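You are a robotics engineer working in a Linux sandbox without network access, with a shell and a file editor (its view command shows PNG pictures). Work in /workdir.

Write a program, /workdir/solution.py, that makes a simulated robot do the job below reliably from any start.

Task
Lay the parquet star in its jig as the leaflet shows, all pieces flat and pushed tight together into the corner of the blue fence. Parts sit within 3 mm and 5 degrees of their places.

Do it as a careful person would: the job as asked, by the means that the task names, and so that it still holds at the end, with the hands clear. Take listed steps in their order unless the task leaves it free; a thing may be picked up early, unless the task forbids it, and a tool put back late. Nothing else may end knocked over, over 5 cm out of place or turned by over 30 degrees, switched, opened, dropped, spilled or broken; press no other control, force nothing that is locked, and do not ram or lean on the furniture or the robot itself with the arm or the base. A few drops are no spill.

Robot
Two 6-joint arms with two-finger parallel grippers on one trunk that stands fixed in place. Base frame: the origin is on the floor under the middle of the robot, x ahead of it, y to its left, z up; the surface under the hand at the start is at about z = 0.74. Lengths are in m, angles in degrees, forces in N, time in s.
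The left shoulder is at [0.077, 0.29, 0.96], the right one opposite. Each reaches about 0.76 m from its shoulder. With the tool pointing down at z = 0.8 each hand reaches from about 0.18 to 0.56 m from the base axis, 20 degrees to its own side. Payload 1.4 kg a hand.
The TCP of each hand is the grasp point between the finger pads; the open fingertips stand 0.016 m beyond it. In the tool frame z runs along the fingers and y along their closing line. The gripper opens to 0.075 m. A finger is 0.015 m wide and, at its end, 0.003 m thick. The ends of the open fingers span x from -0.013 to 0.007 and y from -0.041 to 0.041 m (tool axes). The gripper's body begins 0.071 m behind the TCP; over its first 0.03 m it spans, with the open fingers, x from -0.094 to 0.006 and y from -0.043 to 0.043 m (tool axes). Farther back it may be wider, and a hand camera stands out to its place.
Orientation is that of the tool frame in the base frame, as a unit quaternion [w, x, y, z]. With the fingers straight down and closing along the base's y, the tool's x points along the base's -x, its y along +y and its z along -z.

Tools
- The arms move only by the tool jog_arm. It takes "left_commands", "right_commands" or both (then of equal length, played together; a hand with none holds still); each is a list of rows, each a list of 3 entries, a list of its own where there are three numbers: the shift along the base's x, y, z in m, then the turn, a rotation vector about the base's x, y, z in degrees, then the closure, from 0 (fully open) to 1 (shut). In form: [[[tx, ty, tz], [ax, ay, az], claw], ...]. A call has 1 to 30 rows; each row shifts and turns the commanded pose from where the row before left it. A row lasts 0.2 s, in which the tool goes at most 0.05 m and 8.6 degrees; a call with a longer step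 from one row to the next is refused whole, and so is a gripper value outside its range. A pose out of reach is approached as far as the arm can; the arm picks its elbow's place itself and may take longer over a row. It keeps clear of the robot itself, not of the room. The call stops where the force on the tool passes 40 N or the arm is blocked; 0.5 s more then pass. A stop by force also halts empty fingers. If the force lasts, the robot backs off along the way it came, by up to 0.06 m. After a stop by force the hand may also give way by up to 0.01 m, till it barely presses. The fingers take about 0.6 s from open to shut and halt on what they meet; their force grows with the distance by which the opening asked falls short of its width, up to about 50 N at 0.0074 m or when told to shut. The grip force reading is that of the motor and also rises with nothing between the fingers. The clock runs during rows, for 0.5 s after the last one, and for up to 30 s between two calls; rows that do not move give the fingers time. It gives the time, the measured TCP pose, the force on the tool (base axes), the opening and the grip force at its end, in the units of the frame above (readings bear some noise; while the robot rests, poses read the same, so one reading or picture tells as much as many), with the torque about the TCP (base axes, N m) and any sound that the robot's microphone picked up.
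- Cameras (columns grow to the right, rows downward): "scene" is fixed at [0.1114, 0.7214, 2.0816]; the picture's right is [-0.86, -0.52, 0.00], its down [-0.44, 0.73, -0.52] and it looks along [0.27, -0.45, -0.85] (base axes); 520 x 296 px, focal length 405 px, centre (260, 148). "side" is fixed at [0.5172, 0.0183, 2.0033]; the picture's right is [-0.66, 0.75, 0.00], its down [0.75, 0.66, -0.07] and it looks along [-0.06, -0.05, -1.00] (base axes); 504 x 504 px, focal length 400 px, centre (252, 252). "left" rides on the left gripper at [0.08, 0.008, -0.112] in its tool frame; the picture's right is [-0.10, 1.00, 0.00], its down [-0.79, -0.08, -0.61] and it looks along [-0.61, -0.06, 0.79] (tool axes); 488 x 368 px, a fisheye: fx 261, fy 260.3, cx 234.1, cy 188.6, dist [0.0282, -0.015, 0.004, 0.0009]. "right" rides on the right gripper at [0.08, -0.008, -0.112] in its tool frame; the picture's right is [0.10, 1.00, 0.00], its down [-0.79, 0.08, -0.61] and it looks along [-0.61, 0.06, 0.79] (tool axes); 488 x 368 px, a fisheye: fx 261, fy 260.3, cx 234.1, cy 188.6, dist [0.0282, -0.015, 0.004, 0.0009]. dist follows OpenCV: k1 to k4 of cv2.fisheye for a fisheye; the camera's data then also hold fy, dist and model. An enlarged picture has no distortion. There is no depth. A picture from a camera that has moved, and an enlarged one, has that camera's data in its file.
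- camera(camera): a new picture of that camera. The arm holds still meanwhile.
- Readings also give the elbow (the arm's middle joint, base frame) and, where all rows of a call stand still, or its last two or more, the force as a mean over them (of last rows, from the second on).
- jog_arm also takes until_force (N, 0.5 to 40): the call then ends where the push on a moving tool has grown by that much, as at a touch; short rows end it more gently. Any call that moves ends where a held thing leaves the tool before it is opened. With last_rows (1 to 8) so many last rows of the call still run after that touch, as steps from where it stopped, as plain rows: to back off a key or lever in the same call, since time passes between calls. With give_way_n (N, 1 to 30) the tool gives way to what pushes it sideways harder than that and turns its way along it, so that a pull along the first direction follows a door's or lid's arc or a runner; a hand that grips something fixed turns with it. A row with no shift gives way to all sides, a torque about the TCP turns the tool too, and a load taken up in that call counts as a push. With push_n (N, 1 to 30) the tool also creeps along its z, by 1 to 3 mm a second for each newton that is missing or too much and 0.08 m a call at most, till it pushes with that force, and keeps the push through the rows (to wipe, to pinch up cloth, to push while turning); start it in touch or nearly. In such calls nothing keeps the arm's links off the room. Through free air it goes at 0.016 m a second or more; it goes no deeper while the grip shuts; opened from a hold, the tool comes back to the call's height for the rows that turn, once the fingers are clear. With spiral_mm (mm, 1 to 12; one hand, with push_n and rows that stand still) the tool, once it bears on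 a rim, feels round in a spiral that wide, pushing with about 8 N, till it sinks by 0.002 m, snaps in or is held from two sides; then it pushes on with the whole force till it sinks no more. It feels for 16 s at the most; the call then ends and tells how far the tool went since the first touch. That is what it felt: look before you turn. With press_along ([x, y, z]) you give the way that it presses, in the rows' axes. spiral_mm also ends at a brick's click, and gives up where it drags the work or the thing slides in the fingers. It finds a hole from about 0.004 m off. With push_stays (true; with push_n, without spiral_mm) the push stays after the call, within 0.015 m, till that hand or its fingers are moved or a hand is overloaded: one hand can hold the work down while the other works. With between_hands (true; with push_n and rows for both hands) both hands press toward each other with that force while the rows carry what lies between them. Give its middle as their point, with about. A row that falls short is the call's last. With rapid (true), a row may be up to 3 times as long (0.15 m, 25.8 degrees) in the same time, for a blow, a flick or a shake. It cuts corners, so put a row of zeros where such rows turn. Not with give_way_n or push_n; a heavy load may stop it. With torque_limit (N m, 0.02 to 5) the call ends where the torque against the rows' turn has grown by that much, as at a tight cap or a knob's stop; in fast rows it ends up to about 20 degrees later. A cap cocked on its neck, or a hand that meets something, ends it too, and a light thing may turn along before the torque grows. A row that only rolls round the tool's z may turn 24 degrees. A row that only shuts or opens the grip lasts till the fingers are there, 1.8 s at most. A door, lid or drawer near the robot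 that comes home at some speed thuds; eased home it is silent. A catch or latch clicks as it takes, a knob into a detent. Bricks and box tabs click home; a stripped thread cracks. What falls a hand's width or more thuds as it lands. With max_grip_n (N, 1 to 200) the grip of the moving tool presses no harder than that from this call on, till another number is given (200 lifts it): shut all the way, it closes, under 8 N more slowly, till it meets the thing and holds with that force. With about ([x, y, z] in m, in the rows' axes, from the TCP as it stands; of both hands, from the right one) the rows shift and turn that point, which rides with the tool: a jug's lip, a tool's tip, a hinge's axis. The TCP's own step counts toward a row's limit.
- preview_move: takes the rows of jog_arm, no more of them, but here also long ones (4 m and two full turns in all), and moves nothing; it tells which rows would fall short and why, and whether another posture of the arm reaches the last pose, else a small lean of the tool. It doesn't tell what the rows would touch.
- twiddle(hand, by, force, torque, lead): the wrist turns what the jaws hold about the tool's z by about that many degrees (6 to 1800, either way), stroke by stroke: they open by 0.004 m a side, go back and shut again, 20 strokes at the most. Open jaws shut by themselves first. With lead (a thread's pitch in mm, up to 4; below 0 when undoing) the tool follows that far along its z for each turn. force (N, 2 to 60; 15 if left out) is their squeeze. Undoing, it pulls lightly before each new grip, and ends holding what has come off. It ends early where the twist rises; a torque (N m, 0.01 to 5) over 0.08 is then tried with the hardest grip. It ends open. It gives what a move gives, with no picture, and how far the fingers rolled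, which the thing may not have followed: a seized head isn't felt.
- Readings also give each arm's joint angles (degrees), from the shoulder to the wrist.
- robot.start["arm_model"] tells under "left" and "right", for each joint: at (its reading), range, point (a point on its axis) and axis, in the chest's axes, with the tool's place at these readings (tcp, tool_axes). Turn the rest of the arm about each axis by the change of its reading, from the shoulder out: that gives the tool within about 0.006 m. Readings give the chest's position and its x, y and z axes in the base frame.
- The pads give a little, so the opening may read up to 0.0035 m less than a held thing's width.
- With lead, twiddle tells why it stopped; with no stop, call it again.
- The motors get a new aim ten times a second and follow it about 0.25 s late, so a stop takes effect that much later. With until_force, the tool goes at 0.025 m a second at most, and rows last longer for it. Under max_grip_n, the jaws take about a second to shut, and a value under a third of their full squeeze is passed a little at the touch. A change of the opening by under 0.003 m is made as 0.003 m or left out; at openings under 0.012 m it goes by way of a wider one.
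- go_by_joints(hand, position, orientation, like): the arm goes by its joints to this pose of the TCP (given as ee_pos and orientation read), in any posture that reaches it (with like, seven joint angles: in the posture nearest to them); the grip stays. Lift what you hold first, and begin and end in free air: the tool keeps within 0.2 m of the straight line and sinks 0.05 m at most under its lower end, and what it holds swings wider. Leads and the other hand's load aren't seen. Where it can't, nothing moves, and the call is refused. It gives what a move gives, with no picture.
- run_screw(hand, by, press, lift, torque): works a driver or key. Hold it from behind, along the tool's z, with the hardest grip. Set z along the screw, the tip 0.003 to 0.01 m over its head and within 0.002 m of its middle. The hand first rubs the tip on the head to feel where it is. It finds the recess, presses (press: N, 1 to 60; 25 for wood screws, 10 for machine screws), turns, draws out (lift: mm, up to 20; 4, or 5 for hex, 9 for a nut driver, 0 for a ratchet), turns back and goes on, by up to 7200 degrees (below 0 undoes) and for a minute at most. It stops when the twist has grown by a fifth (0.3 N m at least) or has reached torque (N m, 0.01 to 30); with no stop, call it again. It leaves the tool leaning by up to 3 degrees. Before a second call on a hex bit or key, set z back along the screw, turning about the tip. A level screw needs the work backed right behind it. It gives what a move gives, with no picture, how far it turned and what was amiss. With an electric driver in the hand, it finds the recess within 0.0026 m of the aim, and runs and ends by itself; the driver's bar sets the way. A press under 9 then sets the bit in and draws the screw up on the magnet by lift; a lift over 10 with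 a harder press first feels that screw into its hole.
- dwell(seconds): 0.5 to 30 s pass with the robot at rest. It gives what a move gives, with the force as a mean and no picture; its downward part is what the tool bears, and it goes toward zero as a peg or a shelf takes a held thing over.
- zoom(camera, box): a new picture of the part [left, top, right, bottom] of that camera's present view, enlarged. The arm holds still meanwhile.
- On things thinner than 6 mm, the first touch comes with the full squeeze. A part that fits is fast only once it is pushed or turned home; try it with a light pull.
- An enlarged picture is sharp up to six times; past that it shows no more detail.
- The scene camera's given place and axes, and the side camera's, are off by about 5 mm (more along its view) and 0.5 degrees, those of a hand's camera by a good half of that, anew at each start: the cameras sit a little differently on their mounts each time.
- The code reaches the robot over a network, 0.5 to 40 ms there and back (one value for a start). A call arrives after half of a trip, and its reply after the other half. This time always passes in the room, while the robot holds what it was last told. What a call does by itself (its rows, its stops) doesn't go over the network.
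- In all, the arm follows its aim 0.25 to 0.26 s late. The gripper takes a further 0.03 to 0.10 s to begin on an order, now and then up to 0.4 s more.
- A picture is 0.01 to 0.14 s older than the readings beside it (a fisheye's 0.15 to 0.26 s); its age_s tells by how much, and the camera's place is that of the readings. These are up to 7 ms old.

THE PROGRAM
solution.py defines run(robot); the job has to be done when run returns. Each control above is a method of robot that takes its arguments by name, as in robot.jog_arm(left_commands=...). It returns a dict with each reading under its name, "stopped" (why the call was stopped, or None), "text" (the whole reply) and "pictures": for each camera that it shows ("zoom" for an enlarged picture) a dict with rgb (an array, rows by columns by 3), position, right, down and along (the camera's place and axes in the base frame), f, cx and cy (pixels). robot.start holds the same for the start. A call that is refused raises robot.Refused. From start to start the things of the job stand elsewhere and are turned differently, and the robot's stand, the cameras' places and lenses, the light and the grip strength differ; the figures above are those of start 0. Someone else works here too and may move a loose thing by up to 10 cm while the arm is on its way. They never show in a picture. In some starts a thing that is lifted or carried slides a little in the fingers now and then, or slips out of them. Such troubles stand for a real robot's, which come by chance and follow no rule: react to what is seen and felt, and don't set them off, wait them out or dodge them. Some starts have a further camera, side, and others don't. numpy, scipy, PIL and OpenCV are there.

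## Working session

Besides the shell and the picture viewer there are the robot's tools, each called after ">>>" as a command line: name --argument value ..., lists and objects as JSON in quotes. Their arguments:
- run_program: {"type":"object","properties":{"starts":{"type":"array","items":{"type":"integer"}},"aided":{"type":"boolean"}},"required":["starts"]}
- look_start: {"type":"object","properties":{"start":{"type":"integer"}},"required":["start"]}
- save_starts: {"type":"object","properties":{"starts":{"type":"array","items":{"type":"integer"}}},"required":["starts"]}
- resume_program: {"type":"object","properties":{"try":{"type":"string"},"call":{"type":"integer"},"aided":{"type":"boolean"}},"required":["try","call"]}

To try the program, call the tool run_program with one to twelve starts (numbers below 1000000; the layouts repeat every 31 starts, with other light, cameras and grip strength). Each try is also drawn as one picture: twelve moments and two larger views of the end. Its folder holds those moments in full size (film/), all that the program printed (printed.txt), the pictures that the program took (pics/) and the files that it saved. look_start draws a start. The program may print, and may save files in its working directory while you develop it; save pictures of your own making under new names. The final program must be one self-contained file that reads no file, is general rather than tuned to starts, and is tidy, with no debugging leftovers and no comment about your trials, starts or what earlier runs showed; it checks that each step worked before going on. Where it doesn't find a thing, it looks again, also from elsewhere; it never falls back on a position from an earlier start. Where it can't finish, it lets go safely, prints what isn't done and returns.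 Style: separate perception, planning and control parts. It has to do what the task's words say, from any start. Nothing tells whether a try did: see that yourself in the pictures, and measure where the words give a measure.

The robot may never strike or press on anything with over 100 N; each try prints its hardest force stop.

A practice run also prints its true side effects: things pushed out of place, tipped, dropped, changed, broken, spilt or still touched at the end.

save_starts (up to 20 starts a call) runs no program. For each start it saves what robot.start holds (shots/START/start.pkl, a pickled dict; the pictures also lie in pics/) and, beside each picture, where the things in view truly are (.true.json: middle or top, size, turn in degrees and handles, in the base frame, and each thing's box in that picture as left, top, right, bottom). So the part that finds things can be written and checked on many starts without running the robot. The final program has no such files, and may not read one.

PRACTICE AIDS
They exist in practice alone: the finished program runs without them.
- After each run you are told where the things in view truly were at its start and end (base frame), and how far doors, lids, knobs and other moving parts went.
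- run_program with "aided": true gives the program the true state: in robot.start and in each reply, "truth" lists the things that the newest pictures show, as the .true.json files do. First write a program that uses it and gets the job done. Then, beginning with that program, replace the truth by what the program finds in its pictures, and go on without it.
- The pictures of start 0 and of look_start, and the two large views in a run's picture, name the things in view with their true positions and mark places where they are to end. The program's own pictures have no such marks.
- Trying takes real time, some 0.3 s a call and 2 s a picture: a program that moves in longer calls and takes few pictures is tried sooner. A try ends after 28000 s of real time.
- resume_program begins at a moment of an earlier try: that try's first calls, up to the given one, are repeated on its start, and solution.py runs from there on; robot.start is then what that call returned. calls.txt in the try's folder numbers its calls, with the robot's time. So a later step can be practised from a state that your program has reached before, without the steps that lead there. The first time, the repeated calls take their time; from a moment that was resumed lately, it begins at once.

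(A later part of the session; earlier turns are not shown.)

```bash
cd /workdir; wc -l src/*.py; cat src/f_plan.py
```

```text
   287 src/a_geometry.py
   157 src/b_robot.py
   276 src/c_vision.py
   733 src/d_world.py
   110 src/e_slide.py
   709 src/f_plan.py
   220 src/g_control.py
   441 src/h_job.py
  2933 total
from e_slide import *

# ======================================================================================
# Planning: free room, ways through the air and viewpoints
# ======================================================================================

CRUISE = BOARD + THICKNESS + 15 * MM
FINGER_HEIGHT = 4.5 * MM
LEAST_JOINT_ROOM = 1 * DEG


class Room:
    """What the hands have to keep clear of."""

    def __init__(self, world, but=None):
        self.world = world
        self.pieces = [piece for piece in world.pieces if piece.present and piece is not but]
        self.board = placed(BOARD_OUTLINE, world.jig.pose)
        self.fences = [placed(fence, world.jig.pose) for fence in FENCES]
        self.prisms = world.prisms(but)
        self.leaflet = world.leaflet.planes(world.jig)

    def walls(self, level):
        """The fixed things that stop a piece sliding at this level."""
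        return self.fences if level == BOARD else [self.board, self.world.leaflet.outline(self.world.jig)]

    def piece_gap(self, shape, poses, level):
        others = [piece.outline for piece in self.pieces if piece.level + THICKNESS > level]
        return least_gap(placed(shape.outline, poses), self.walls(level) + others)

    def finger_gap(self, postures, openings):
        gaps = np.full(postures.shape[:-1], np.inf)
        for level in {top for _, top in self.prisms}:
            prints, low = finger_prints(postures, openings, level + 2.5 * MM)
            apart = np.full(low.shape, np.inf)
            apart[low] = least_gap(prints[low], [outline for outline, top in self.prisms if top == level])
            gaps = np.minimum(gaps, apart.min(-1))
        return gaps

    def leaflet_gap(self, points):
        return (points @ self.leaflet[:, :3].T + self.leaflet[:, 3]).max(-1)

    def body_gap(self, postures, openings=MAX_OPENING):
        """The room between the gripper, but for its fingertips, and anything else."""
        tools = tool_frame(postures)
        points = apply(tools, BODY_POINTS)
        fingers = apply(tools[..., None, :, :], finger_corners(openings)[..., 0, :, :])
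        gaps = np.minimum(points[..., 2] - TABLE, self.leaflet_gap(points))
        low = points[..., 2] < CRUISE
        points, apart = points[low], gaps[low]
        for outline, top in self.prisms:
            apart = np.minimum(apart, np.maximum(outside(points[:, :2], outline) - 6 * MM, points[:, 2] - top))
        gaps[low] = apart
        return np.minimum(gaps.min(-1), self.leaflet_gap(fingers).min((-1, -2)))

    def joint_room(self, hand, postures):
        return arm_room(hand, self.world.joints_for(hand, tool_frame(postures))) - LEAST_JOINT_ROOM

    def working_room(self, hand, postures, level):
        """The joint room at postures on a level and straight above them, where the hand comes from."""
        above = shifted(postures, (0, 0, CRUISE - level))
        return np.minimum(self.joint_room(hand, postures), self.joint_room(hand, above))

    def misgiving(self, postures):
        """A cost for postures like those at which a hand has failed before."""
        costs = np.zeros(postures.shape[:-1])
        for failed in self.world.mishaps:
            costs += 3 * np.exp(-(length(postures[..., :3] - failed[:3]) / (10 * MM)) ** 2
                                - (length(wrap(postures[..., 3:] - failed[3:])) / (15 * DEG)) ** 2)
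        return costs


def shifted(postures, by):
    by = np.asarray(by, float)
    return postures + np.pad(by, [(0, 0)] * (by.ndim - 1) + [(0, 6 - by.shape[-1])])


def cruising(postures, load=None, margin=0.0):
    """The postures, raised as far as is needed to pass over the pieces."""
    points = np.vstack([HULL_POINTS, load.corners]) if load else HULL_POINTS
    lowest = apply(tool_frame(postures), points)[..., 2].min(-1)
    return shifted(postures, np.multiply.outer(np.maximum(CRUISE + margin - lowest, 0), (0, 0, 1)))


def line(start, goal, stride):
    """Postures, one for each row, that lead straight to the goal with a gentle start and end."""
    change = np.r_[goal[:3] - start[:3], wrap(goal[3:] - start[3:])]
    time = np.linspace(0, 1, 3 + int(max(length(change[:3]) / stride, abs(change[3:]).max() / (3 * DEG))))[1:]
    return start + np.outer(time**2 * (3 - 2 * time), change)


def route(world, hand, start, goal, load=None):
    """Postures, one for each row, that swing a hand smoothly about its shoulder to the goal, the higher the faster."""
    middle = shoulder(hand)[:2]
    ends = np.array([start, goal])
    azimuths = bearing(ends[:, :2] - middle)
    ends[:, :2], ends[:, 3] = np.c_[azimuths, length(ends[:, :2] - middle)], wrap(ends[:, 3] - azimuths)
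    span = (abs(ends[1] - ends[0]) / DEG * (1.5, 2.5, 2.5, 0.6, 1, 0.6)).max()
    room, options = Room(world) if world.jig else None, []
    for tuck in (0, 0.02, 0.05, 0.1, 0.16):
        time = np.linspace(0, 1, 3 + int(max(1.4 * np.sqrt(span), span / 3.5) + 40 * tuck))[1:]
        share = time**3 * (10 - 15 * time + 6 * time**2)
        path = ends[0] + np.outer(share, ends[1] - ends[0])
        radii = path[:, 1] - tuck * np.sin(np.pi * share)
        path[:, 3], path[:, :2] = path[:, 3] + path[:, 0], middle + radii[:, None] * direction(path[:, 0])
        path = cruising(path, load, np.minimum(4 * MM * span * np.diff(share, append=1), 15 * MM))
        if room is None:
            return path
        points = apply(tool_frame(path[:-1]), np.vstack([HULL_POINTS, load.corners]) if load else HULL_POINTS)
        strain = max(-room.joint_room(hand, path[:-1]).min() - 3 * DEG, 0)
        fault = max(3 * MM - room.leaflet_gap(points).min(), 0) + 0.1 * strain
        if fault == 0:
            return path
        options.append((fault, path))
    return min(options, key=lambda option: option[0])[1]


def viewpoint(world, hand, corners, near, shunned=(), distance=0.19):
    """A posture, not far from `near` and unlike those shunned, that sees these points steeply from above."""
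    room = Room(world)
    points = np.vstack([corners.mean(0), corners])
    azimuth = bearing(points[0, :2] - shoulder(hand)[:2])
    headings = np.r_[azimuth + np.arange(-60, 61, 20) * DEG, near[3]]
    heading, tilt, beyond, height = np.array(list(itertools.product(
        headings, np.arange(-10, 41, 10) * DEG, np.arange(-0.16, 0.09, 0.02), (0.05, 0.08, 0.12, 0.17)))).T
    postures = posture(points[0] + raised(beyond[:, None] * direction(heading), height), heading, tilt)
    cameras = tool_frame(postures) @ world.mounts[hand]
    sight, local = points[0] - cameras[:, :3, 3], apply(inverse(cameras), points)
    slant = np.arccos(-sight[:, 2] / length(sight))
    aside, above = np.moveaxis(np.arcsin(local[..., :2] / length(local)[..., None]) * (1, -1) / DEG, -1, 0)
    cut_off = np.maximum(np.maximum(abs(above - 22) - 14, abs(aside) - 44), 0)
    cost = ((slant / (25 * DEG)) ** 2 + ((length(sight) - distance) / 0.08) ** 2 + ((above[:, 0] - 20) / 7) ** 2
            + np.minimum(cut_off / 5, 1.5).sum(1)
            + length(postures[:, :3] - near[:3]) / 0.15 + abs(wrap(heading - near[3])) / (60 * DEG))
    for other in shunned:
        cost += 4 * np.exp(-(length((cameras - tool_frame(other) @ world.mounts[hand])[:, :3, 3]) / 0.07) ** 2)
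    cost += 1e3 * np.maximum(8 * DEG - room.joint_room(hand, postures), 0)
    best = np.argsort(cost)[:200]
    return postures[best[np.argmin(cost[best] + 1e4 * np.maximum(15 * MM - room.body_gap(postures[best]), 0))]]


# ======================================================================================
# Planning: gripping a piece and putting it down
# ======================================================================================

TILTS = np.array([-15, 0, 12, 24, 35, 45]) * DEG
TILT_COSTS = np.array([0.35, 0.05, 0, 0.1, 0.4, 1.4])
GRIP_WIDTH = {MAPLE: SLANT, WALNUT: SLANT, SQUARE: SIDE, TRIANGLE: SLANT, STRIP: BORDER}
RELEASE = 2.5 * MM
PUT_DOWN_OFFSETS = np.array([0, 3, 6, 9, 12, 15, 19, 24, 30, 38, 48, 60, 75, 95, 120]) * MM
SECOND_CARRY = 4.0
BOARD_MARGIN = 16 * MM


def grip_table(headings, shifts=(0,), middle=(0, 0)):
    """Rows of (x, y, heading, cost) in a piece's frame; a shift moves the grip along its heading."""
    return np.array([(*(middle + shift * MM * direction(heading * DEG)), heading * DEG, (shift / 22) ** 2)
                     for heading in headings for shift in shifts])


GRIPS = {MAPLE: grip_table((22.5, -22.5, 157.5, -157.5)), WALNUT: grip_table((22.5, -22.5, 157.5, -157.5)),
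         SQUARE: grip_table((0, 90, 180, -90), (0, -14)), TRIANGLE: grip_table((0, 180), middle=(0, SLANT / 6)),
         STRIP: grip_table((0, 180), (0, -18, 18, -36))}


@dataclass
class Carry:
    """Grip a piece at one posture and put it down at a pose in the jig's frame."""
    hand: str
    piece: Thing
    posture: np.ndarray
    opening: float
    goal: np.ndarray
    final: bool
    cost: float


def grip_postures(shape, poses, level):
    """The postures that grip a piece lying at these poses, as (pose, grip, tilt, posture)."""
    headings = (poses[:, None, 2] + GRIPS[shape][:, 2])[..., None]
    lead = (9 * MM * TILTS - 3 * MM)[:, None] * direction(headings)
    heights = level + FINGER_HEIGHT + 6 * MM * abs(np.sin(TILTS))
    return posture(raised(placed(GRIPS[shape][:, :2], poses)[:, :, None] + lead, heights), headings, TILTS)


def grip_costs(room, shape, poses, level, margin, clearance=0.5 * MM):
    """The cost of having the fingers, this far off, round a piece, as (pose, hand, grip, tilt)."""
    postures = grip_postures(shape, poses, level)
    spare = np.stack([room.working_room(hand, postures, level) for hand in HANDS], 1)
    usable = (spare > 0).any(1)
    gaps = np.full(usable.shape, -1.0)
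    gaps[usable] = room.finger_gap(postures[usable], GRIP_WIDTH[shape] + 2 * margin)
    usable &= gaps > clearance
    usable[usable] = room.body_gap(postures[usable], GRIP_WIDTH[shape] + 2 * margin) > 3 * MM
    costs = 2 * np.exp(-np.maximum(gaps - clearance, 0) / (2 * MM)) + room.misgiving(postures)
    costs = costs[:, None] + np.exp(-np.maximum(spare, 0) / (6 * DEG))
    return np.where(usable[:, None] & (spare > 0), costs, np.inf)


def alike(shape, poses):
    """The poses, with those in which the piece looks the same, as (turn, pose, xy and yaw)."""
    return poses + np.multiply.outer(np.arange(0, 6, shape.period), (0, 0, 1))[:, None]


def put_down_choices(room, shape, target):
    """For each (hand, grip, tilt) the best pose from which the piece can slide to target, and its cost."""
    jig = room.world.jig.pose
    offsets = -np.array([(u, v, 0) for u, v in itertools.product(PUT_DOWN_OFFSETS, repeat=2)])
    way = compose(jig, target + np.linspace(1, 0, 10)[:, None, None] * offsets)
    gaps = room.piece_gap(shape, way, BOARD)
    on_board = outside(way[0, :, :2], room.board) < -BOARD_MARGIN
    usable = on_board & (gaps[0] > 2 * MM) & (gaps.min(0) > min(gaps[-1, 0], 0) - MM)
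    if not usable.any():
        return None, np.full((len(HANDS), len(GRIPS[shape]), len(TILTS)), np.inf)
    costs = length(offsets) / (14 * MM) + 3 * np.exp(-np.maximum(gaps[0], 0) / (2.5 * MM))
    costs = costs[usable, None, None, None] + grip_costs(room, shape, way[0, usable], BOARD, RELEASE)
    return (target + offsets[usable])[costs.argmin(0)], costs.min(0)


def resting_places(room, shape, rng, count=160):
    """Poses, among the pieces' first places or on the board, at which one has room all round."""
    area = room.world.work_area
    poses = rng.uniform((*area.min(0), -np.pi), (*area.max(0), np.pi), (8000, 3))
    poses = poses[(length(poses[:, :2] - (0.2, 0)) < 0.42) & (outside(poses[:, :2], area) < -shape.radius / 3)]
    on_board = outside(placed(shape.outline, poses), room.board).max(1) < 0.4 * shape.radius - 15 * MM
    on_board &= outside(poses[:, :2], room.board) < -BOARD_MARGIN
    off_board = outside(poses[:, :2], room.board) > 0
    for level, among in ((BOARD, poses[on_board]), (TABLE, poses[off_board])):
        yield level, among[room.piece_gap(shape, among, level) > 15 * MM][:count]


def plan_carry(world, piece, target, rng, hands, clearance):
    """The cheapest way to bring a piece near its target, if need be by way of a resting place.

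    With no target, the piece is only taken off the board.
    """
    room, shape = Room(world, but=piece), piece.shape
    poses = alike(shape, piece.pose)[:, 0]
    handling = GRIPS[shape][:, 3, None] + TILT_COSTS
    picks = grip_costs(room, shape, poses, piece.level, 3 * MM, clearance) + handling
    picks[:, [hand not in hands for hand in HANDS]] = np.inf
    if np.isinf(picks).all():
        return None
    options = []
    if target is not None:
        goals, puts = put_down_choices(room, shape, target)
        if goals is None:
            return None
        costs = picks + puts
        choice = np.unravel_index(costs.argmin(), costs.shape)
        options.append((costs[choice], choice, goals[choice[1:]], True))
    if target is None or options[0][0] > (puts + handling).min() + SECOND_CARRY:
        for level, places in resting_places(room, shape, rng):
            if not len(places) or (target is None and level == BOARD):
                continue
            places = alike(shape, places)
            there = grip_costs(room, shape, places.reshape(-1, 3), level, 6 * MM)
            there = there.reshape(places.shape[:2] + picks.shape[1:])
            onward = 0 if target is None else (there + handling + puts).min((0, 2, 3, 4))
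            onward = onward + SECOND_CARRY + length(places[0, :, :2] - (0.35, 0)) / 0.3
            costs = picks[None] + (there[0] + onward[:, None, None, None])[:, None]
            place, *choice = np.unravel_index(costs.argmin(), costs.shape)
            options.append((costs.min(), choice, relative(world.jig.pose, places[0, place]), False))
    options = [option for option in options if np.isfinite(option[0])]
    if not options:
        return None
    cost, (turned, hand, grip, tilt), goal, final = min(options, key=lambda option: option[0])
    at = grip_postures(shape, poses, piece.level)[turned, grip, tilt]
    margin = 3 * MM + np.clip(room.finger_gap(at[None], GRIP_WIDTH[shape] + 6 * MM)[0] / 2 - MM, 0, 6 * MM)
    goal = goal - (0, 0, turned * shape.period)
    return Carry(list(HANDS)[hand], piece, at, min(GRIP_WIDTH[shape] + 2 * margin, MAX_OPENING), goal, final, cost)


def holding(load, pose, level):
    """The posture at which a load lies at this pose."""
    return upright_posture(lying(pose, level) @ inverse(load.grasp)) * (1, 1, 1, 1, 1, 0)


# ======================================================================================
# Planning: pushes, chosen by trying many in the simulation
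# ======================================================================================

PIECE, HAND, WAY, SIDEWAYS, HEADING, TILT, ROLL, OPENING, RUN_UP = range(9)
< truncated lines 294-463 >
...ening) > 6 * MM and self.room.joint_room(hand, end) > 0:
                return plan
        return None


def finger_on_top(piece, heading, tilt, roll, opening):
    """Postures that lay a slanting finger on a piece; for each, and for some errors of it, where the
    finger touches and which way it wedges the piece. It wedges where its tip reaches over an edge."""
    bare = posture(np.zeros(3), heading, tilt, roll)
    edges = min(apply(tool_frame(bare), finger_corners(opening)[:, :2, 2:]), key=lambda finger: finger[..., 2].min())
    tip = edges[0].mean(0)
    underside = np.linspace(edges[0], edges[1], 14)[:9]
    underside = np.concatenate([underside.mean(1, keepdims=True), underside], 1).reshape(-1, 3) - tip
    errors = np.vstack([(0, 0), 3 * MM * direction(np.arange(6) * np.pi / 3)])
    tips = piece.pose[:2] + np.array(list(itertools.product(np.arange(-36, 37, 2) * MM, repeat=2)))
    points = tips[:, None, None] + errors[:, None] + underside[:, :2]
    over = outside(points, piece.outline) < 0
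    usable, first = over.any(-1).all(-1), over.argmax(-1)
    touches = np.take_along_axis(points, first[..., None, None], 2)[usable, :, 0]
    across = normals(piece.outline)
    crossed = (touches @ across.T - (across * piece.outline).sum(1)).argmax(-1)
    return (shifted(bare, raised(tips[usable], piece.level + THICKNESS) - tip), touches,
            -across[crossed] * (first[usable, :, None] > 2))


def misfit(shape, poses, target):
    """About how far a piece's corners are from where they belong."""
    twist = wrap(poses[..., 2] - target[2], shape.period)
    return np.hypot(length(poses[..., :2] - target[:2]), 0.7 * shape.radius * twist)


def plan_seating(world, targets, rng, hands=tuple(HANDS)):
    """The push that brings pieces nearest to their targets, given as (pose, tolerance) in the room."""
    on_board = [piece for piece in world.pieces if piece.present and piece.level == BOARD]
    pieces = list(targets) + [piece for piece in on_board if piece not in targets]

    def cost(poses):
        return sum(np.hypot(misfit(piece.shape, poses[:, :, i], target), tolerance) / MM
                   for i, (piece, (target, tolerance)) in enumerate(targets.items()))

    errors = np.array([misfit(piece.shape, piece.pose, target) for piece, (target, _) in targets.items()])
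    ways = np.array([bearing(target[:2] - piece.pose[:2] + MM) for piece, (target, _) in targets.items()])
    search = PushSearch(world, pieces, cost, min(errors.max() * 1.2 + 22 * MM, 80 * MM), rng)
    return search.best(search.draw(errors**2, ways, 30 * DEG, hands))


def grip_reach():
    """How far from its shoulder a hand grips, for headings from 0 to 180 degrees off the arm's."""
    radii = np.arange(0.3, 0.75, 0.004)
    tips = raised(shoulder("left")[:2] + np.outer(radii, (1, 0)), TABLE + 8 * MM)[:, None, None]
    low = posture(tips, np.arange(0, 181, 5)[:, None] * DEG, TILTS)
    spare = joint_room(backward("left", tool_frame(np.stack([low, shifted(low, (0, 0, CRUISE - TABLE))])))).min(0)
    return (radii[:, None] * (spare > LEAST_JOINT_ROOM).any(-1)).max(0)


GRIP_REACH = grip_reach()
NEAREST_GRIP = 0.26


def grip_lack(shape, poses, others, margin):
    """About how far a piece has to move before a hand can grip it among these outlines."""
    points, headings = placed(GRIPS[shape][:, :2], poses), poses[..., None, 2] + GRIPS[shape][:, 2]
    arms = points - np.array([shoulder(hand)[:2] for hand in HANDS]).reshape((2,) + (1,) * (points.ndim - 1) + (2,))
    reach = np.interp(abs(wrap(headings - bearing(arms))), np.arange(0, 181, 5) * DEG, GRIP_REACH)
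    out_of_reach = np.maximum(np.maximum((length(arms) - reach).min(0), NEAREST_GRIP - points[..., 0]) + margin, 0)
    aside = GRIP_WIDTH[shape] / 2 + 5 * MM
    pads = np.array(list(itertools.product((-14 * MM, 0, 14 * MM), (-aside, aside))))
    pads = (points[..., None, :] + rotated(pads, headings[..., None])).reshape(poses.shape[:-1] + (-1, 2))
    across = normals(others)
    apart = (across @ pads.swapaxes(-1, -2)[..., None, :, :] - (across * others).sum(-1)[..., None]).max(-2).min(-2)
    cramped = np.maximum(5 * MM + margin / 2 - apart.reshape(headings.shape + (-1,)).min(-1), 0)
    return (out_of_reach + 1.5 * cramped + 8 * MM * GRIPS[shape][:, 3]).min(-1)


def plan_fetch(world, piece, margin, rng, hands=tuple(HANDS)):
    """The push or drag that brings a piece nearest to where it can be gripped."""
    pieces = [piece] + [other for other in world.pieces if other is not piece and other.present
                        and other.level == piece.level and gap(other.outline, piece.outline) < 0.11]
    walls = Room(world).walls(piece.level)
    shoulders = np.array([shoulder(hand)[:2] for hand in HANDS])

    def remoteness(poses):
        beyond = np.maximum(length(poses[..., None, :2] - shoulders).min(-1) - 0.7 + 4 * margin, 0)
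        return 1.5 * beyond + 3 * np.maximum(outside(poses[..., :2], world.work_area) + 10 * MM, 0)

    def cost(poses):
        some = poses[:, ::3]
        others = [placed(other.shape.outline, some[:, :, i]) for i, other in enumerate(pieces) if i]
        others = np.stack(others + [np.broadcast_to(wall, some.shape[:2] + wall.shape) for wall in walls], 2)
        shoved = length(some[:, :, 1:, :2] - search.poses[1:, :2]).sum(-1) * (0.1 if piece.level == TABLE else 1)
        total = grip_lack(piece.shape, some[:, :, 0], others, margin) + remoteness(some).sum(-1) + shoved
        return np.repeat(total, 3, 1)[:, :poses.shape[1]] / (3 * MM)

    search = PushSearch(world, pieces, cost, 84 * MM, rng)
    shares = np.array([4.0] + [gap(other.outline, piece.outline) < 15 * MM for other in pieces[1:]])
    drag = search.best_drag(hands)
    if drag and length(piece.pose[:2] - shoulders).min() > 0.675:
        return drag
    push = search.best(search.draw(shares, np.full(len(pieces), np.pi), 80 * DEG, hands, 5000))
    return max(filter(None, (push, drag)), key=lambda plan: plan.gain, default=None)


# ======================================================================================
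# Planning: getting a piece to lie flat again
# ======================================================================================

RAKE_STROKES = np.arange(5, 240, 5) * MM
RISE = np.array([0, 0, CRUISE - TABLE])
ROLL_OVER, ROLL_RETREAT = 52 * DEG, 30 * MM


@dataclass
class Rake:
    """Lower the shut fingertips beside a stray piece and move them level."""
    hand: str
    posture: np.ndarray
    stroke: np.ndarray
    cost: float


@dataclass
class Rescue:
    """Grip a stray piece as it is and let it go at a posture where it has room.

    A standing strip is rolled most of the way down first, and the fingers then slip out from under it.
    """
    hand: str
    posture: np.ndarray
    opening: float
    goal: np.ndarray
    rolls: bool
    cost: float


def reach_of(polygon, way):
    """How far a polygon reaches from its origin along a way."""
    across = normals(polygon)
    return ((across * polygon).sum(1) / np.maximum(across @ way, 1e-9)).min() * way


def rake_ways(world, piece, stray):
    """The ways to topple a standing piece or to sweep one off what it rests on, each with its
    cost, the stroke that it takes, and the height of the piece's edge where it is to be pushed."""
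    shape, at = piece.shape, stray.frame
    rim = apply(at, raised(along(closed(inset(shape.outline, -4 * MM)), 6 * MM)[0], THICKNESS / 2))
    normal = direction(bearing(at[:2, 2]))
    for way in (normal, -normal) if stray.standing else direction(np.arange(0, 360, 15) * DEG):
        if stray.standing:
            strokes, landing = np.array([35 * MM]), rim[None, :, :2] + (rim[:, 2:] - rim[:, 2].min() + 6 * MM) * way
            edge = apply(at, raised(reach_of(shape.outline, at[2, :2])[None], THICKNESS / 2))[0, 2]
        else:
            strokes, landing = RAKE_STROKES, rim[:, :2] + RAKE_STROKES[:, None, None] * way
            edge = apply(at, raised(reach_of(shape.outline, -way @ at[:2, :2])[None], THICKNESS))[0, 2]
        heights = world.ground(landing, piece)
        uneven = (heights > np.minimum(heights.min(1, keepdims=True), BOARD)).mean(1)
        costs = strokes / 0.04 + 4 * (uneven > 0) + 8 * uneven
        costs += np.maximum(outside(landing.mean(1), world.work_area) + 10 * MM, 0) / (5 * MM)
        costs += 10 * (outside(landing, world.leaflet.outline(world.jig)).min(1) < 0)
        yield way, costs.min(), strokes[costs.argmin()], edge


def rakes(room, piece, stray, hand):
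    """Pushes, high above everything else, after which a stray piece should lie flat.

    They do little for one that seems flat already, and a standing strip is too low to be pushed over.
    """
    depths = np.array([8, 11] if stray.standing else [1, 4, 7, 10, 13]) * MM
    doubt = 3 * stray.flat + (piece.shape is STRIP) * (1.5 + 8 * stray.standing)
    points, middle = apply(stray.frame, piece.shape.edge_points), stray.middle[:2]
    azimuth = bearing(middle - shoulder(hand)[:2])
    for way, cost, stroke, edge in rake_ways(room.world, piece, stray):
        headings = np.r_[azimuth + np.arange(-60, 61, 20) * DEG, bearing(way), bearing(-way)]
        heading, tilt, depth = np.array(list(itertools.product(headings, np.array([0, 18, 36, 50]) * DEG, depths))).T
        foremost = 6 * MM * np.sin(tilt) * np.sign(direction(heading) @ way)
        starts = posture(raised(np.tile(middle, (len(depth), 1)), edge - depth - foremost), heading, tilt)
        lead = ((finger_prints(starts, 0 * depth, points[:, 2].max())[0] - middle) @ way).max((1, 2))
        rear = ((middle - points[abs(cross(way, points[:, :2] - middle)) < 14 * MM, :2]) @ way).max()
        starts = shifted(starts, -np.outer(lead + rear + 6 * MM, way))
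        path = shifted(starts[:, None], np.outer(np.linspace(0, stroke + 10 * MM, 3 + int(stroke / (15 * MM))), way))
        usable = np.flatnonzero((room.working_room(hand, path, TABLE) > 0).all(1))
        if len(usable):
            path, shut = path[usable], np.zeros(path[usable].shape[:2])
            free = (room.finger_gap(shifted(path, (0, 0, -2 * MM)), shut) > MM) & (room.body_gap(path, shut) > 3 * MM)
            hold = lead / (16 * MM) + (depth - 8 * MM) / (4 * MM) if stray.standing else (13 * MM - depth) / (5 * MM)
            costs = cost + doubt + room.misgiving(starts) + tilt / 2 + hold
            for index in usable[free.all(1)]:
                yield Rake(hand, starts[index], (stroke + 10 * MM) * way, costs[index])


def pinches(shape):
    """Where a piece can be held, by two sides or by its top and bottom: (point, way across, cost)."""
    for x, y, heading, cost in GRIPS[shape]:
        yield np.array([x, y, THICKNESS / 2]), raised(direction(heading + np.pi / 2), 0), cost
    for point, side in itertools.product([np.zeros(2), *(0.7 * shape.core[length(shape.core) < 35 * MM])], (1, -1)):
        yield raised(point, THICKNESS / 2), np.array([0, 0, side]), length(point) / (30 * MM)


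def stray_grips(shape, at, depths):
    """Rows of posture, opening and cost that grip a piece at a frame with the fingers closing level."""
    points = apply(at, shape.edge_points)
    for (point, across, cost), depth in itertools.product(pinches(shape), depths):
        across, tip = at[:3, :3] @ across, apply(at, point[None])[0] - (0, 0, depth)
        heading = bearing(across) - np.pi / 2
        span = cross(direction(heading), (points - tip)[abs((points - tip)[:, :2] @ direction(heading)) < 22 * MM])
        tip[:2] += (span.min() + span.max()) / 2 * direction(heading + np.pi / 2)
        for (tilt, effort), margin in itertools.product(zip(TILTS, TILT_COSTS), (4 * MM, 9 * MM)):
            opening = np.ptp(span) + 2 * margin
            if abs(across[2]) < 0.62 and opening < MAX_OPENING and tip[2] > TABLE + FINGER_HEIGHT:
                yield (*shifted(posture(tip, heading, tilt), (9 * MM * tilt - 3 * MM) * direction(heading)), opening,
                       cost + effort + 4 * across[2] ** 2 + (13 * MM - depth - margin) / (8 * MM))


def release_postures(shape, stray, start, roll, places, level):
    """The postures that set a stray piece, gripped at start and rolled about its length, down at these places."""
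    rolled = stray.frame @ frame(MIDDLE, turn(0, roll)) @ frame(-MIDDLE)
    end = upright_posture(rolled @ inverse(stray.frame) @ tool_frame(start))
    held = relative(np.r_[stray.middle[:2], flat_pose(rolled)[2]], end[[0, 1, 3]])
    height = end[2] - apply(rolled, shape.corners)[:, 2].min() + level + MM
    return posture(raised(placed(held[None, :2], places)[:, 0], height), places[:, 2] + held[2], *end[4:])


def retreated(postures):
    return shifted(postures, -ROLL_RETREAT * direction(postures[..., 3]))


def rescues(room, piece, stray, hand, rng):
    """Grips that take a stray piece to a free place, where it falls flat or can be toppled."""
    rolls = piece.shape is STRIP and bool(stray.standing)
    grips = np.array(list(stray_grips(piece.shape, stray.frame, [-MM] if rolls else [MM, 5 * MM]))).reshape(-1, 8)
    grips = grips[room.working_room(hand, grips[:, :6], TABLE) > 0]
    if not len(grips):
        return
    gaps = room.finger_gap(grips[:, :6], grips[:, 6])
    costs = 3 * stray.standing + grips[:, 7] + np.exp(-np.maximum(gaps, 0) / (2 * MM)) + room.misgiving(grips[:, :6])
    usable = np.flatnonzero((gaps > MM) & (room.body_gap(grips[:, :6], grips[:, 6]) > 3 * MM))
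    cheapest, turns = sorted(usable, key=costs.take)[:8], (ROLL_OVER, -ROLL_OVER) if rolls else [0]
    for (level, places), index, roll in itertools.product(resting_places(room, piece.shape, rng), cheapest, turns):
        start, opening = grips[index, :6], grips[index, 6]
        goals = release_postures(piece.shape, stray, start, roll, places, level)
        ends = np.stack([goals, retreated(goals)] if rolls else [goals])
        fits = np.flatnonzero((room.working_room(hand, ends, TABLE) > 0).all(0))
        if len(fits):
            places, ends = places[fits], ends[:, fits]
            openings = np.full(ends.shape[:2], BORDER if rolls else opening)
            extra = (np.exp(1 - room.piece_gap(piece.shape, places, level) / (15 * MM)) + 0.3 * (level == BOARD)
                     + length(places[:, :2] - stray.middle[:2]) / 0.6 + length(places[:, :2] - (0.35, 0)) / 0.6)
            extra[np.minimum(room.finger_gap(ends, openings), room.body_gap(ends, openings)).min(0) < 3 * MM] = np.inf
            if np.isfinite(extra.min()):
                yield Rescue(hand, start, opening, ends[0, extra.argmin()], rolls, costs[index] + extra.min() - 0.8)


def plan_remedy(world, piece, stray, rng, hands=tuple(HANDS)):
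    """The cheapest rake or rescue for a piece that does not lie flat."""
    room = Room(world, but=piece)
    plans = [plan for hand in hands
             for plan in (*rakes(room, piece, stray, hand), *rescues(room, piece, stray, hand, rng))]
    return min(plans, key=lambda plan: plan.cost, default=None)
```

```bash
cd /workdir; cat src/h_job.py
```

```text
from g_control import *

# ======================================================================================
# The job
# ======================================================================================

# Views of the table for the left hand, mirrored for the right: x, y, z, heading, tilt.
SURVEY = [(0.45, 0.17, 0.93, -20, 10), (0.52, 0.15, 0.91, -35, 18), (0.60, 0.34, 0.93, 0, 28),
          (0.50, 0.36, 0.93, 0, 10), (0.38, 0.18, 0.93, -10, 0), (0.38, 0.45, 0.93, 5, 0), (0.26, 0.36, 0.95, 0, 0)]
WIDER_SURVEY = [(0.26, 0.14, 0.93, -25, 0), (0.26, 0.56, 0.93, 25, 0), (0.40, 0.57, 0.91, 25, 10),
                (0.53, 0.52, 0.90, 20, 24), (0.63, 0.40, 0.88, -5, 35), (0.60, 0.20, 0.90, -20, 32),
                (0.50, 0.30, 0.90, -50, 15), (0.36, 0.02, 0.92, -30, 5)]
PARKED = (0.26, 0.42, 0.95, 0, 0)
# The error that a laid piece may keep, by the number of tries that did not lessen it.
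ALLOWANCES = np.array([1.5, 1.8, 2.4, 2.4, 2.4, 2.4, 3, 3, 3, 4, 4, 4, 4, 6, 6, 6, 6, 12]) * MM
NEARLY_THERE = 25 * MM
STEPS_PER_SLOT, MOST_REVIEWS = 90, 5
# Where a lost piece is sought, and how clearly it has to show after each of these views.
SEEK_OFFSETS, SEEK_REACH = 0.08 * np.array([(0, 0), (-1, 0), (0, 1), (1, 0), (0, -1)]), 0.14
SEEK_RATES = (1.5, 1.3, 1.2, 1.05, 0.8)
BOARD_QUARTERS = np.array(list(itertools.product((-0.22, -0.04), repeat=2)))


def sided(hand, view):
    x, y, z, heading, tilt = view
    return posture((x, y * HANDS[hand], z), heading * HANDS[hand] * DEG, tilt * DEG)


class Unfinished(Exception):
    """The job cannot be brought to its end."""


class Job:
    def __init__(self, robot):
        self.world = World(robot.start)
        self.arms = {hand: Arm(robot, self.world, hand) for hand in HANDS}
        self.arm = self.arms["right"]
        self.rng = np.random.default_rng(0)
        self.laid = {}
        self.setbacks = Counter()
        self.handled = None

    def use(self, hand):
        """Makes this the working arm, with the other out of its way."""
        if hand != self.arm.hand:
            self.park(self.arm)
            self.arm = self.arms[hand]
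        return self.arm

    def park(self, arm):
        goal = sided(arm.hand, PARKED)
        if length(goal[:3] - arm.posture[:3]) > 0.1:
            arm.travel(goal)

    # ---- looking

    def all_found(self):
        return all(self.world.count(shape) >= PIECES_PER_SHAPE for shape in PIECE_SHAPES)

    def survey(self):
        for hand in HANDS:
            arm = self.use(hand)
            for index, view in enumerate(SURVEY):
                arm.travel(sided(hand, view), MAX_OPENING)
                picture = arm.look(calibrate=index == 0)
                if self.world.jig and index < 4:
                    self.world.leaflet.watch(picture, self.world.jig)
        self.search_table(WIDER_SURVEY)
        if not self.world.jig:
            raise Unfinished("the jig was not found")
        self.world.note_area()

    def search_table(self, views):
        """Looks from more places, each time a little differently, till every piece is found."""
        for hand in sorted(HANDS, key=lambda hand: hand != self.arm.hand):
            for view in views:
                if self.all_found():
                    return
                self.use(hand).travel(sided(hand, view + self.rng.uniform(-1, 1, 5) * (0.015, 0.03, 0.01, 12, 2)))
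                self.world.discover_faint(hand, self.arm.look())

    def inspect(self, hand, piece, near=None, shunned=()):
        """Looks at where a piece should be, from elsewhere if need be; tells whether it lies flat there."""
        tried, top = [], piece.top
        for _ in range(3):
            view = self.look_at(hand, piece.top if piece.present else top, near, [*shunned, *tried])
            tried.append(self.arm.posture)
            if piece.seen_at < self.world.pictures:
                self.world.loosen(piece, UNSURE / 2)
            elif not self.world.surprised:
                break
        piece.present &= piece.seen_at > self.world.pictures - len(tried) and not piece.on_edge
        piece.propped = piece.present and self.lies_on_fence(piece, view)
        if piece.present and piece.score < CLEAR_SCORE and piece.on_edge is None:
            piece.present = self.lies_flat(piece, view)
        part_overlaps(self.world)
        return piece.present

    def lies_flat(self, piece, view):
        """Checks a piece that does not show clearly, as it may lean or lie on others."""
        views, tried, top = [view], [], piece.top
        while not StraySearch(self.world, views, piece, top.mean(0)[:2], 30 * MM).best().flat:
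            if len(views) == 3:
                return False
            tried.append(self.arm.posture)
            views.append(self.look_at(self.arm.hand, top, shunned=tried))
        return True

    def lies_on_fence(self, piece, view):
        """Whether this view and one from elsewhere, both enlarged, show a strip with a tip on top of the fence."""
        def shows_it(whole):
            return self.world.seems_propped(self.arm.enlarge(whole, piece.top), piece)

        fences = [placed(fence, self.world.jig.pose) for fence in FENCES]
        if piece.shape is not STRIP or piece.level != BOARD or least_gap(piece.outline, fences) > 6 * MM:
            return False
        return shows_it(view) and shows_it(self.look_at(self.arm.hand, piece.top, shunned=[self.arm.posture]))

    def look_at(self, hand, corners, near=None, shunned=(), distance=0.19):
        arm = self.use(hand)
        arm.travel(viewpoint(self.world, hand, corners, arm.posture if near is None else near, shunned, distance))
        return arm.look()

    def nearest_hand(self, point):
        return min(HANDS, key=lambda hand: length(point[:2] - shoulder(hand)[:2]) - 0.08 * (hand == self.arm.hand))

    def seek(self, piece, shift=(0, 0)):
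        """Looks all round where a piece was last, or so far from there, and sees to it that it lies flat.

        Tells whether it turned up.
        """
        top, views = piece.top + (*shift, 0), []
        offsets = SEEK_OFFSETS + self.rng.normal(0, 0.015 * min(piece.searches, 2), SEEK_OFFSETS.shape)
        for offset, least_rate in zip(offsets, SEEK_RATES):
            corners = top + (*offset, 0)
            views.append(self.look_at(self.nearest_hand(corners.mean(0)), corners, distance=0.26))
            if piece.present:
                top = piece.top
                if piece.score > CLEAR_SCORE and not piece.on_edge or self.inspect(self.arm.hand, piece):
                    return True
            elif not self.world.is_missing(piece):
                return True
            stray = StraySearch(self.world, views, piece, top.mean(0)[:2], SEEK_REACH).best()
            if stray.rate > least_rate and self.see_to(piece, stray):
                return True
        piece.searches += 1
        return False

    def just_seen(self, hand, piece):
        """Whether this hand's last picture, taken close by, showed the piece."""
        return (hand == self.arm.hand and piece.seen_at == self.world.pictures
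                and length(self.arm.posture[:2] - piece.pose[:2]) < 0.12)

    def checked(self, planner):
        """A plan that is made, or made anew, after a close look with the hand that is to act."""
        plan = planner(tuple(HANDS), None)
        if plan is None or self.just_seen(plan.hand, plan.piece):
            return plan, plan is None
        if not self.inspect(plan.hand, plan.piece, plan.posture):
            return None, False
        return planner((plan.hand,), plan.piece), False

    # ---- acting

    def carry(self, plan):
        """Carries a piece and tells whether it was put down where planned."""
        arm, piece, self.handled = self.use(plan.hand), plan.piece, plan.piece
        if not arm.pick(plan):
            self.world.loosen(piece, UNSURE / 2)
            self.inspect(plan.hand, piece)
            return False
        done = arm.put_down(plan.goal)
        if done:
            arm.let_go(UNSURE / 4)
        else:
            arm.put_back()
        return self.inspect(plan.hand, piece) and done

    def push(self, plan):
        arm, self.handled = self.use(plan.hand), plan.piece
        pushed = arm.drag(plan) if plan.drag else arm.push(plan)
        for piece, pose in plan.outcome.items():
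            way = misfit(piece.shape, pose, piece.pose)
            if pushed:
                self.world.state[piece.index] = pose
            slack = (1.5 * MM if piece is plan.piece else 0.3 * MM) + 0.25 * way
            self.world.loosen(piece, slack * np.array([1, 1, 1.5 / piece.shape.radius]))
        self.inspect(plan.hand, plan.piece)

    def see_to(self, piece, stray):
        """Looks at a stray piece from two sides, then rakes or lifts it unless it lies flat.

        Tells whether it was there and anything could be done.
        """
        plan = None if stray.flat else plan_remedy(self.world, piece, stray, self.rng)
        hand, corners = plan.hand if plan else self.nearest_hand(stray.middle), apply(stray.frame, piece.shape.corners)
        corners[:, 2] = corners[:, 2].max()
        views = [self.look_at(hand, corners, plan and plan.posture)]
        views.append(self.look_at(hand, corners, shunned=[self.arm.posture]))
        stray = StraySearch(self.world, views, piece, stray.middle[:2], 40 * MM).best()
        if stray.rate < SEEK_RATES[-1]:
            return False
        self.world.put_by(hand, piece, flat_pose(stray.frame), UNSURE / 4)
        if stray.flat and self.inspect(hand, piece):
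            return True
        piece.present = False
        plan = plan_remedy(self.world, piece, stray, self.rng, [hand])
        if plan is None:
            return False
        piece.seen_to.append(piece.outline)
        if isinstance(plan, Rake):
            self.arm.rake(plan)
            pose, piece.on_edge = np.r_[stray.middle[:2] + 0.8 * plan.stroke, piece.pose[2]], None
        else:
            pose = flat_pose(self.arm.rescue(plan, piece, stray) @ frame(MIDDLE))
        self.world.put(piece, pose)
        piece.present, piece.searches, self.handled = False, 0, piece
        return True

    # ---- the pattern

    def target(self, slot):
        """A slot's pose in the jig's frame for now."""
        if slot.leeway:
            later = SLOTS[SLOTS.index(slot) + 2]
            if later not in self.laid or self.error(later) > 3 * MM:
                return slot.pose - (slot.leeway, 0, 0)
        return slot.pose

    def error(self, slot):
        piece = self.laid[slot]
        offset = misfit(slot.shape, relative(self.world.jig.pose, piece.pose), self.target(slot))
        return offset + FENCE_HEIGHT * piece.propped

    def tolerance(self, slot):
        return 1.0 if self.target(slot) is slot.pose else 3.0

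    def loose_pieces(self):
        return [piece for piece in self.world.pieces if piece.present and piece not in self.laid.values()]

    def in_the_way(self, slot, margin):
        """The loose pieces that lie on the board within a margin of a slot."""
        outline = placed(slot.shape.outline, compose(self.world.jig.pose, slot.pose))
        return [piece for piece in self.loose_pieces() if piece.level == BOARD and gap(piece.outline, outline) < margin]

    def fetch(self, pieces):
        """Pushes one of these pieces toward where it can be gripped."""
        def lack(piece):
            others = [other.outline for other in self.world.pieces if other.present and other is not piece]
            return grip_lack(piece.shape, piece.pose, np.array(others), 0) + 10 * MM * self.setbacks[piece]

        def planner(hands, _):
            return plan_fetch(self.world, piece, margin, self.rng, hands) if piece.present else None

        piece = min(pieces, key=lack)
        self.setbacks[piece] += 1
        margin = min(10 + 4 * self.setbacks[piece], 30) * MM
        plan, _ = self.checked(planner)
        if plan:
            self.push(plan)

    def clearance(self, piece):
        """The room that the fingers need beside a piece; less will do for one that is hard to get at."""
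        return 2.5 * MM if self.setbacks[piece] < 5 else MM

    def move(self, pieces, target):
        """Takes one step toward having one of these pieces at target, or off the board with none.

        Gives the piece once it has been put down there.
        """
        def planner(hands, chosen):
            plans = [plan_carry(self.world, piece, target, self.rng, hands, self.clearance(piece))
                     for piece in ([chosen] if chosen else pieces)]
            return min(filter(None, plans), key=lambda plan: plan.cost + self.setbacks[plan.piece] / 2, default=None)

        plan, hopeless = self.checked(planner)
        if hopeless:
            self.fetch(pieces)
        elif plan and self.carry(plan):
            return plan.piece if plan.final else None
        elif plan:
            self.setbacks[plan.piece] += 1
        return None

    def search_everywhere(self, slot):
        """Searches the whole table for a piece that this slot lacks, then where it was lost and round the board."""
        self.setbacks[slot.shape] += 1
        if self.setbacks[slot.shape] > 5:
            raise Unfinished(f"a {slot.shape.name} is nowhere to be seen")
        self.search_table(SURVEY + WIDER_SURVEY)
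        for piece in self.world.pieces:
            if piece.shape is slot.shape and self.world.is_missing(piece):
                piece.seen_to.clear()
                for shift in [(0, 0), *(placed(BOARD_QUARTERS, self.world.jig.pose) - piece.pose[:2])]:
                    if self.seek(piece, shift):
                        return

    def take_stock(self, slots):
        """Forgets laid pieces that have left the board, and counts those as laid that lie nearly at these slots."""
        self.laid = {slot: piece for slot, piece in self.laid.items() if piece.level == BOARD}
        for slot in slots:
            place = compose(self.world.jig.pose, slot.pose)
            for piece in self.in_the_way(slot, NEARLY_THERE):
                if piece.shape is slot.shape and misfit(slot.shape, piece.pose, place) < NEARLY_THERE:
                    self.laid.setdefault(slot, piece)

    def fill(self, slot):
        """Takes one step toward having a piece at this slot."""
        kin = [piece for piece in self.loose_pieces() if piece.shape is slot.shape]
        in_the_way = self.in_the_way(slot, 45 * MM)
        if not kin:
            self.search_everywhere(slot)
        elif any(piece not in kin for piece in in_the_way) or len(in_the_way) > 1:
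            self.move(in_the_way, None)
        elif piece := self.move(in_the_way or kin, self.target(slot)):
            self.laid[slot] = piece

    def lay_anew(self, slot):
        """Tries to lift a piece that pushing does not seat, and to put it down again."""
        piece = self.laid.pop(slot)
        for _ in range(3):
            if piece.present and self.move([piece], self.target(slot)):
                self.laid[slot] = piece
                return

    def excess(self, slot):
        """A laid piece's error as a share of what it may keep."""
        return self.error(slot) / self.tolerance(slot) / ALLOWANCES[min(self.setbacks[slot], len(ALLOWANCES) - 1)]

    def tighten(self):
        """Takes one step toward having the laid pieces in their places; tells whether any was left."""
        def planner(hands, _):
            targets = {piece: (compose(self.world.jig.pose, self.target(slot)), 0.6 * MM * self.tolerance(slot) ** 1.5)
                       for slot, piece in self.laid.items() if piece.present}
            return plan_seating(self.world, targets, self.rng, hands)

        worst = max(self.laid, key=self.excess)
        if self.excess(worst) < 1:
            return False
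        if self.laid[worst].propped:
            self.lay_anew(worst)
            return True
        errors = {slot: self.error(slot) for slot in self.laid}
        plan, hopeless = self.checked(planner)
        if plan and not plan.piece.propped:
            self.push(plan)
        elif hopeless:
            self.world.loosen(self.laid[worst], UNSURE / 8)
            self.inspect(self.arm.hand, self.laid[worst], shunned=[self.arm.posture])
        progress = max(error - self.error(slot) for slot, error in errors.items() if error > errors[worst] / 2)
        if progress < 0.6 * MM + errors[worst] / 10:
            self.setbacks[worst] += 1
            if self.setbacks[worst] % 4 == 0 and self.excess(worst) > 1:
                self.lay_anew(worst)
        return True

    def account_for_all(self):
        """Takes one step toward knowing where every piece lies; tells whether any was left.

        The piece that was handled last comes first, since it may hide others.
        """
        missing = [piece for piece in self.world.pieces if not piece.present and (
            piece in self.laid.values() or self.world.is_missing(piece) and not piece.searches)]
        if not missing:
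            return False
        piece = self.handled if self.handled in missing else missing[0]
        if piece in self.laid.values():
            piece.present = piece is not self.handled
            if not (piece.present and self.inspect(self.arm.hand, piece)):
                self.laid = {slot: other for slot, other in self.laid.items() if other is not piece}
        else:
            self.seek(piece)
        return True

    def complete(self, slots):
        """Works till these slots are filled and tight."""
        for _ in range(STEPS_PER_SLOT):
            if self.account_for_all():
                continue
            self.take_stock(slots)
            empty = [slot for slot in slots if slot not in self.laid]
            intruders = [piece for slot in self.laid for piece in self.in_the_way(slot, -4 * MM)]
            if intruders:
                self.move(intruders, None)
            elif empty:
                self.fill(empty[0])
            elif not self.tighten():
                return
        raise Unfinished(f"piece {len(slots)} of {len(SLOTS)} ({slots[-1].shape.name}) could not be laid")

    def review(self):
        """Looks over the whole star anew: at the two strips that came last, and closely at each corner."""
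        for piece in self.laid.values():
            self.world.loosen(piece, UNSURE / 10)
        for slot in SLOTS[-2:] + [slot for slot in SLOTS if slot.shape is SQUARE]:
            hand, piece = "left" if slot.pose[1] > -0.6 * PANEL else "right", self.laid[slot]
            if slot.shape is STRIP:
                self.inspect(hand, piece)
            else:
                corner = raised(inset(piece.outline, -BORDER), BOARD + THICKNESS)
                view = self.look_at(hand, corner, distance=0.22)
                self.arm.enlarge(view, corner)
        part_overlaps(self.world)

    def do(self):
        """Lays the pieces in their order, then reviews the star till nothing needs putting right."""
        self.survey()
        for count in range(1, len(SLOTS) + 1):
            self.complete(SLOTS[:count])
        for reviews in range(MOST_REVIEWS):
            self.review()
            self.setbacks, self.handled = Counter(dict.fromkeys(SLOTS, reviews)), None
            self.complete(SLOTS)
            if self.handled is None:
                return

    def undone(self):
        """The pieces that are not in their places, by their numbers in the order of laying."""
        return [f"{number} ({slot.shape.name})" for number, slot in enumerate(SLOTS, 1)
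                if slot not in self.laid or self.error(slot) > 3 * MM]

    def withdraw(self):
        """Puts back what is still held and takes the hands out of the way."""
        self.arm.recover()
        if self.arm.load:
            self.arm.put_back()
        self.park(self.arm)


def run(robot):
    job = Job(robot)
    try:
        job.do()
    except Exception as trouble:
        print(f"Stopped: {trouble}.")
    undone = job.undone()
    print(f"Not in place: pieces {', '.join(undone)}." if undone else "The parquet star is laid.")
    try:
        job.withdraw()
    except robot.Refused as refusal:
        print(f"The hand could not be taken away: {refusal}")
```

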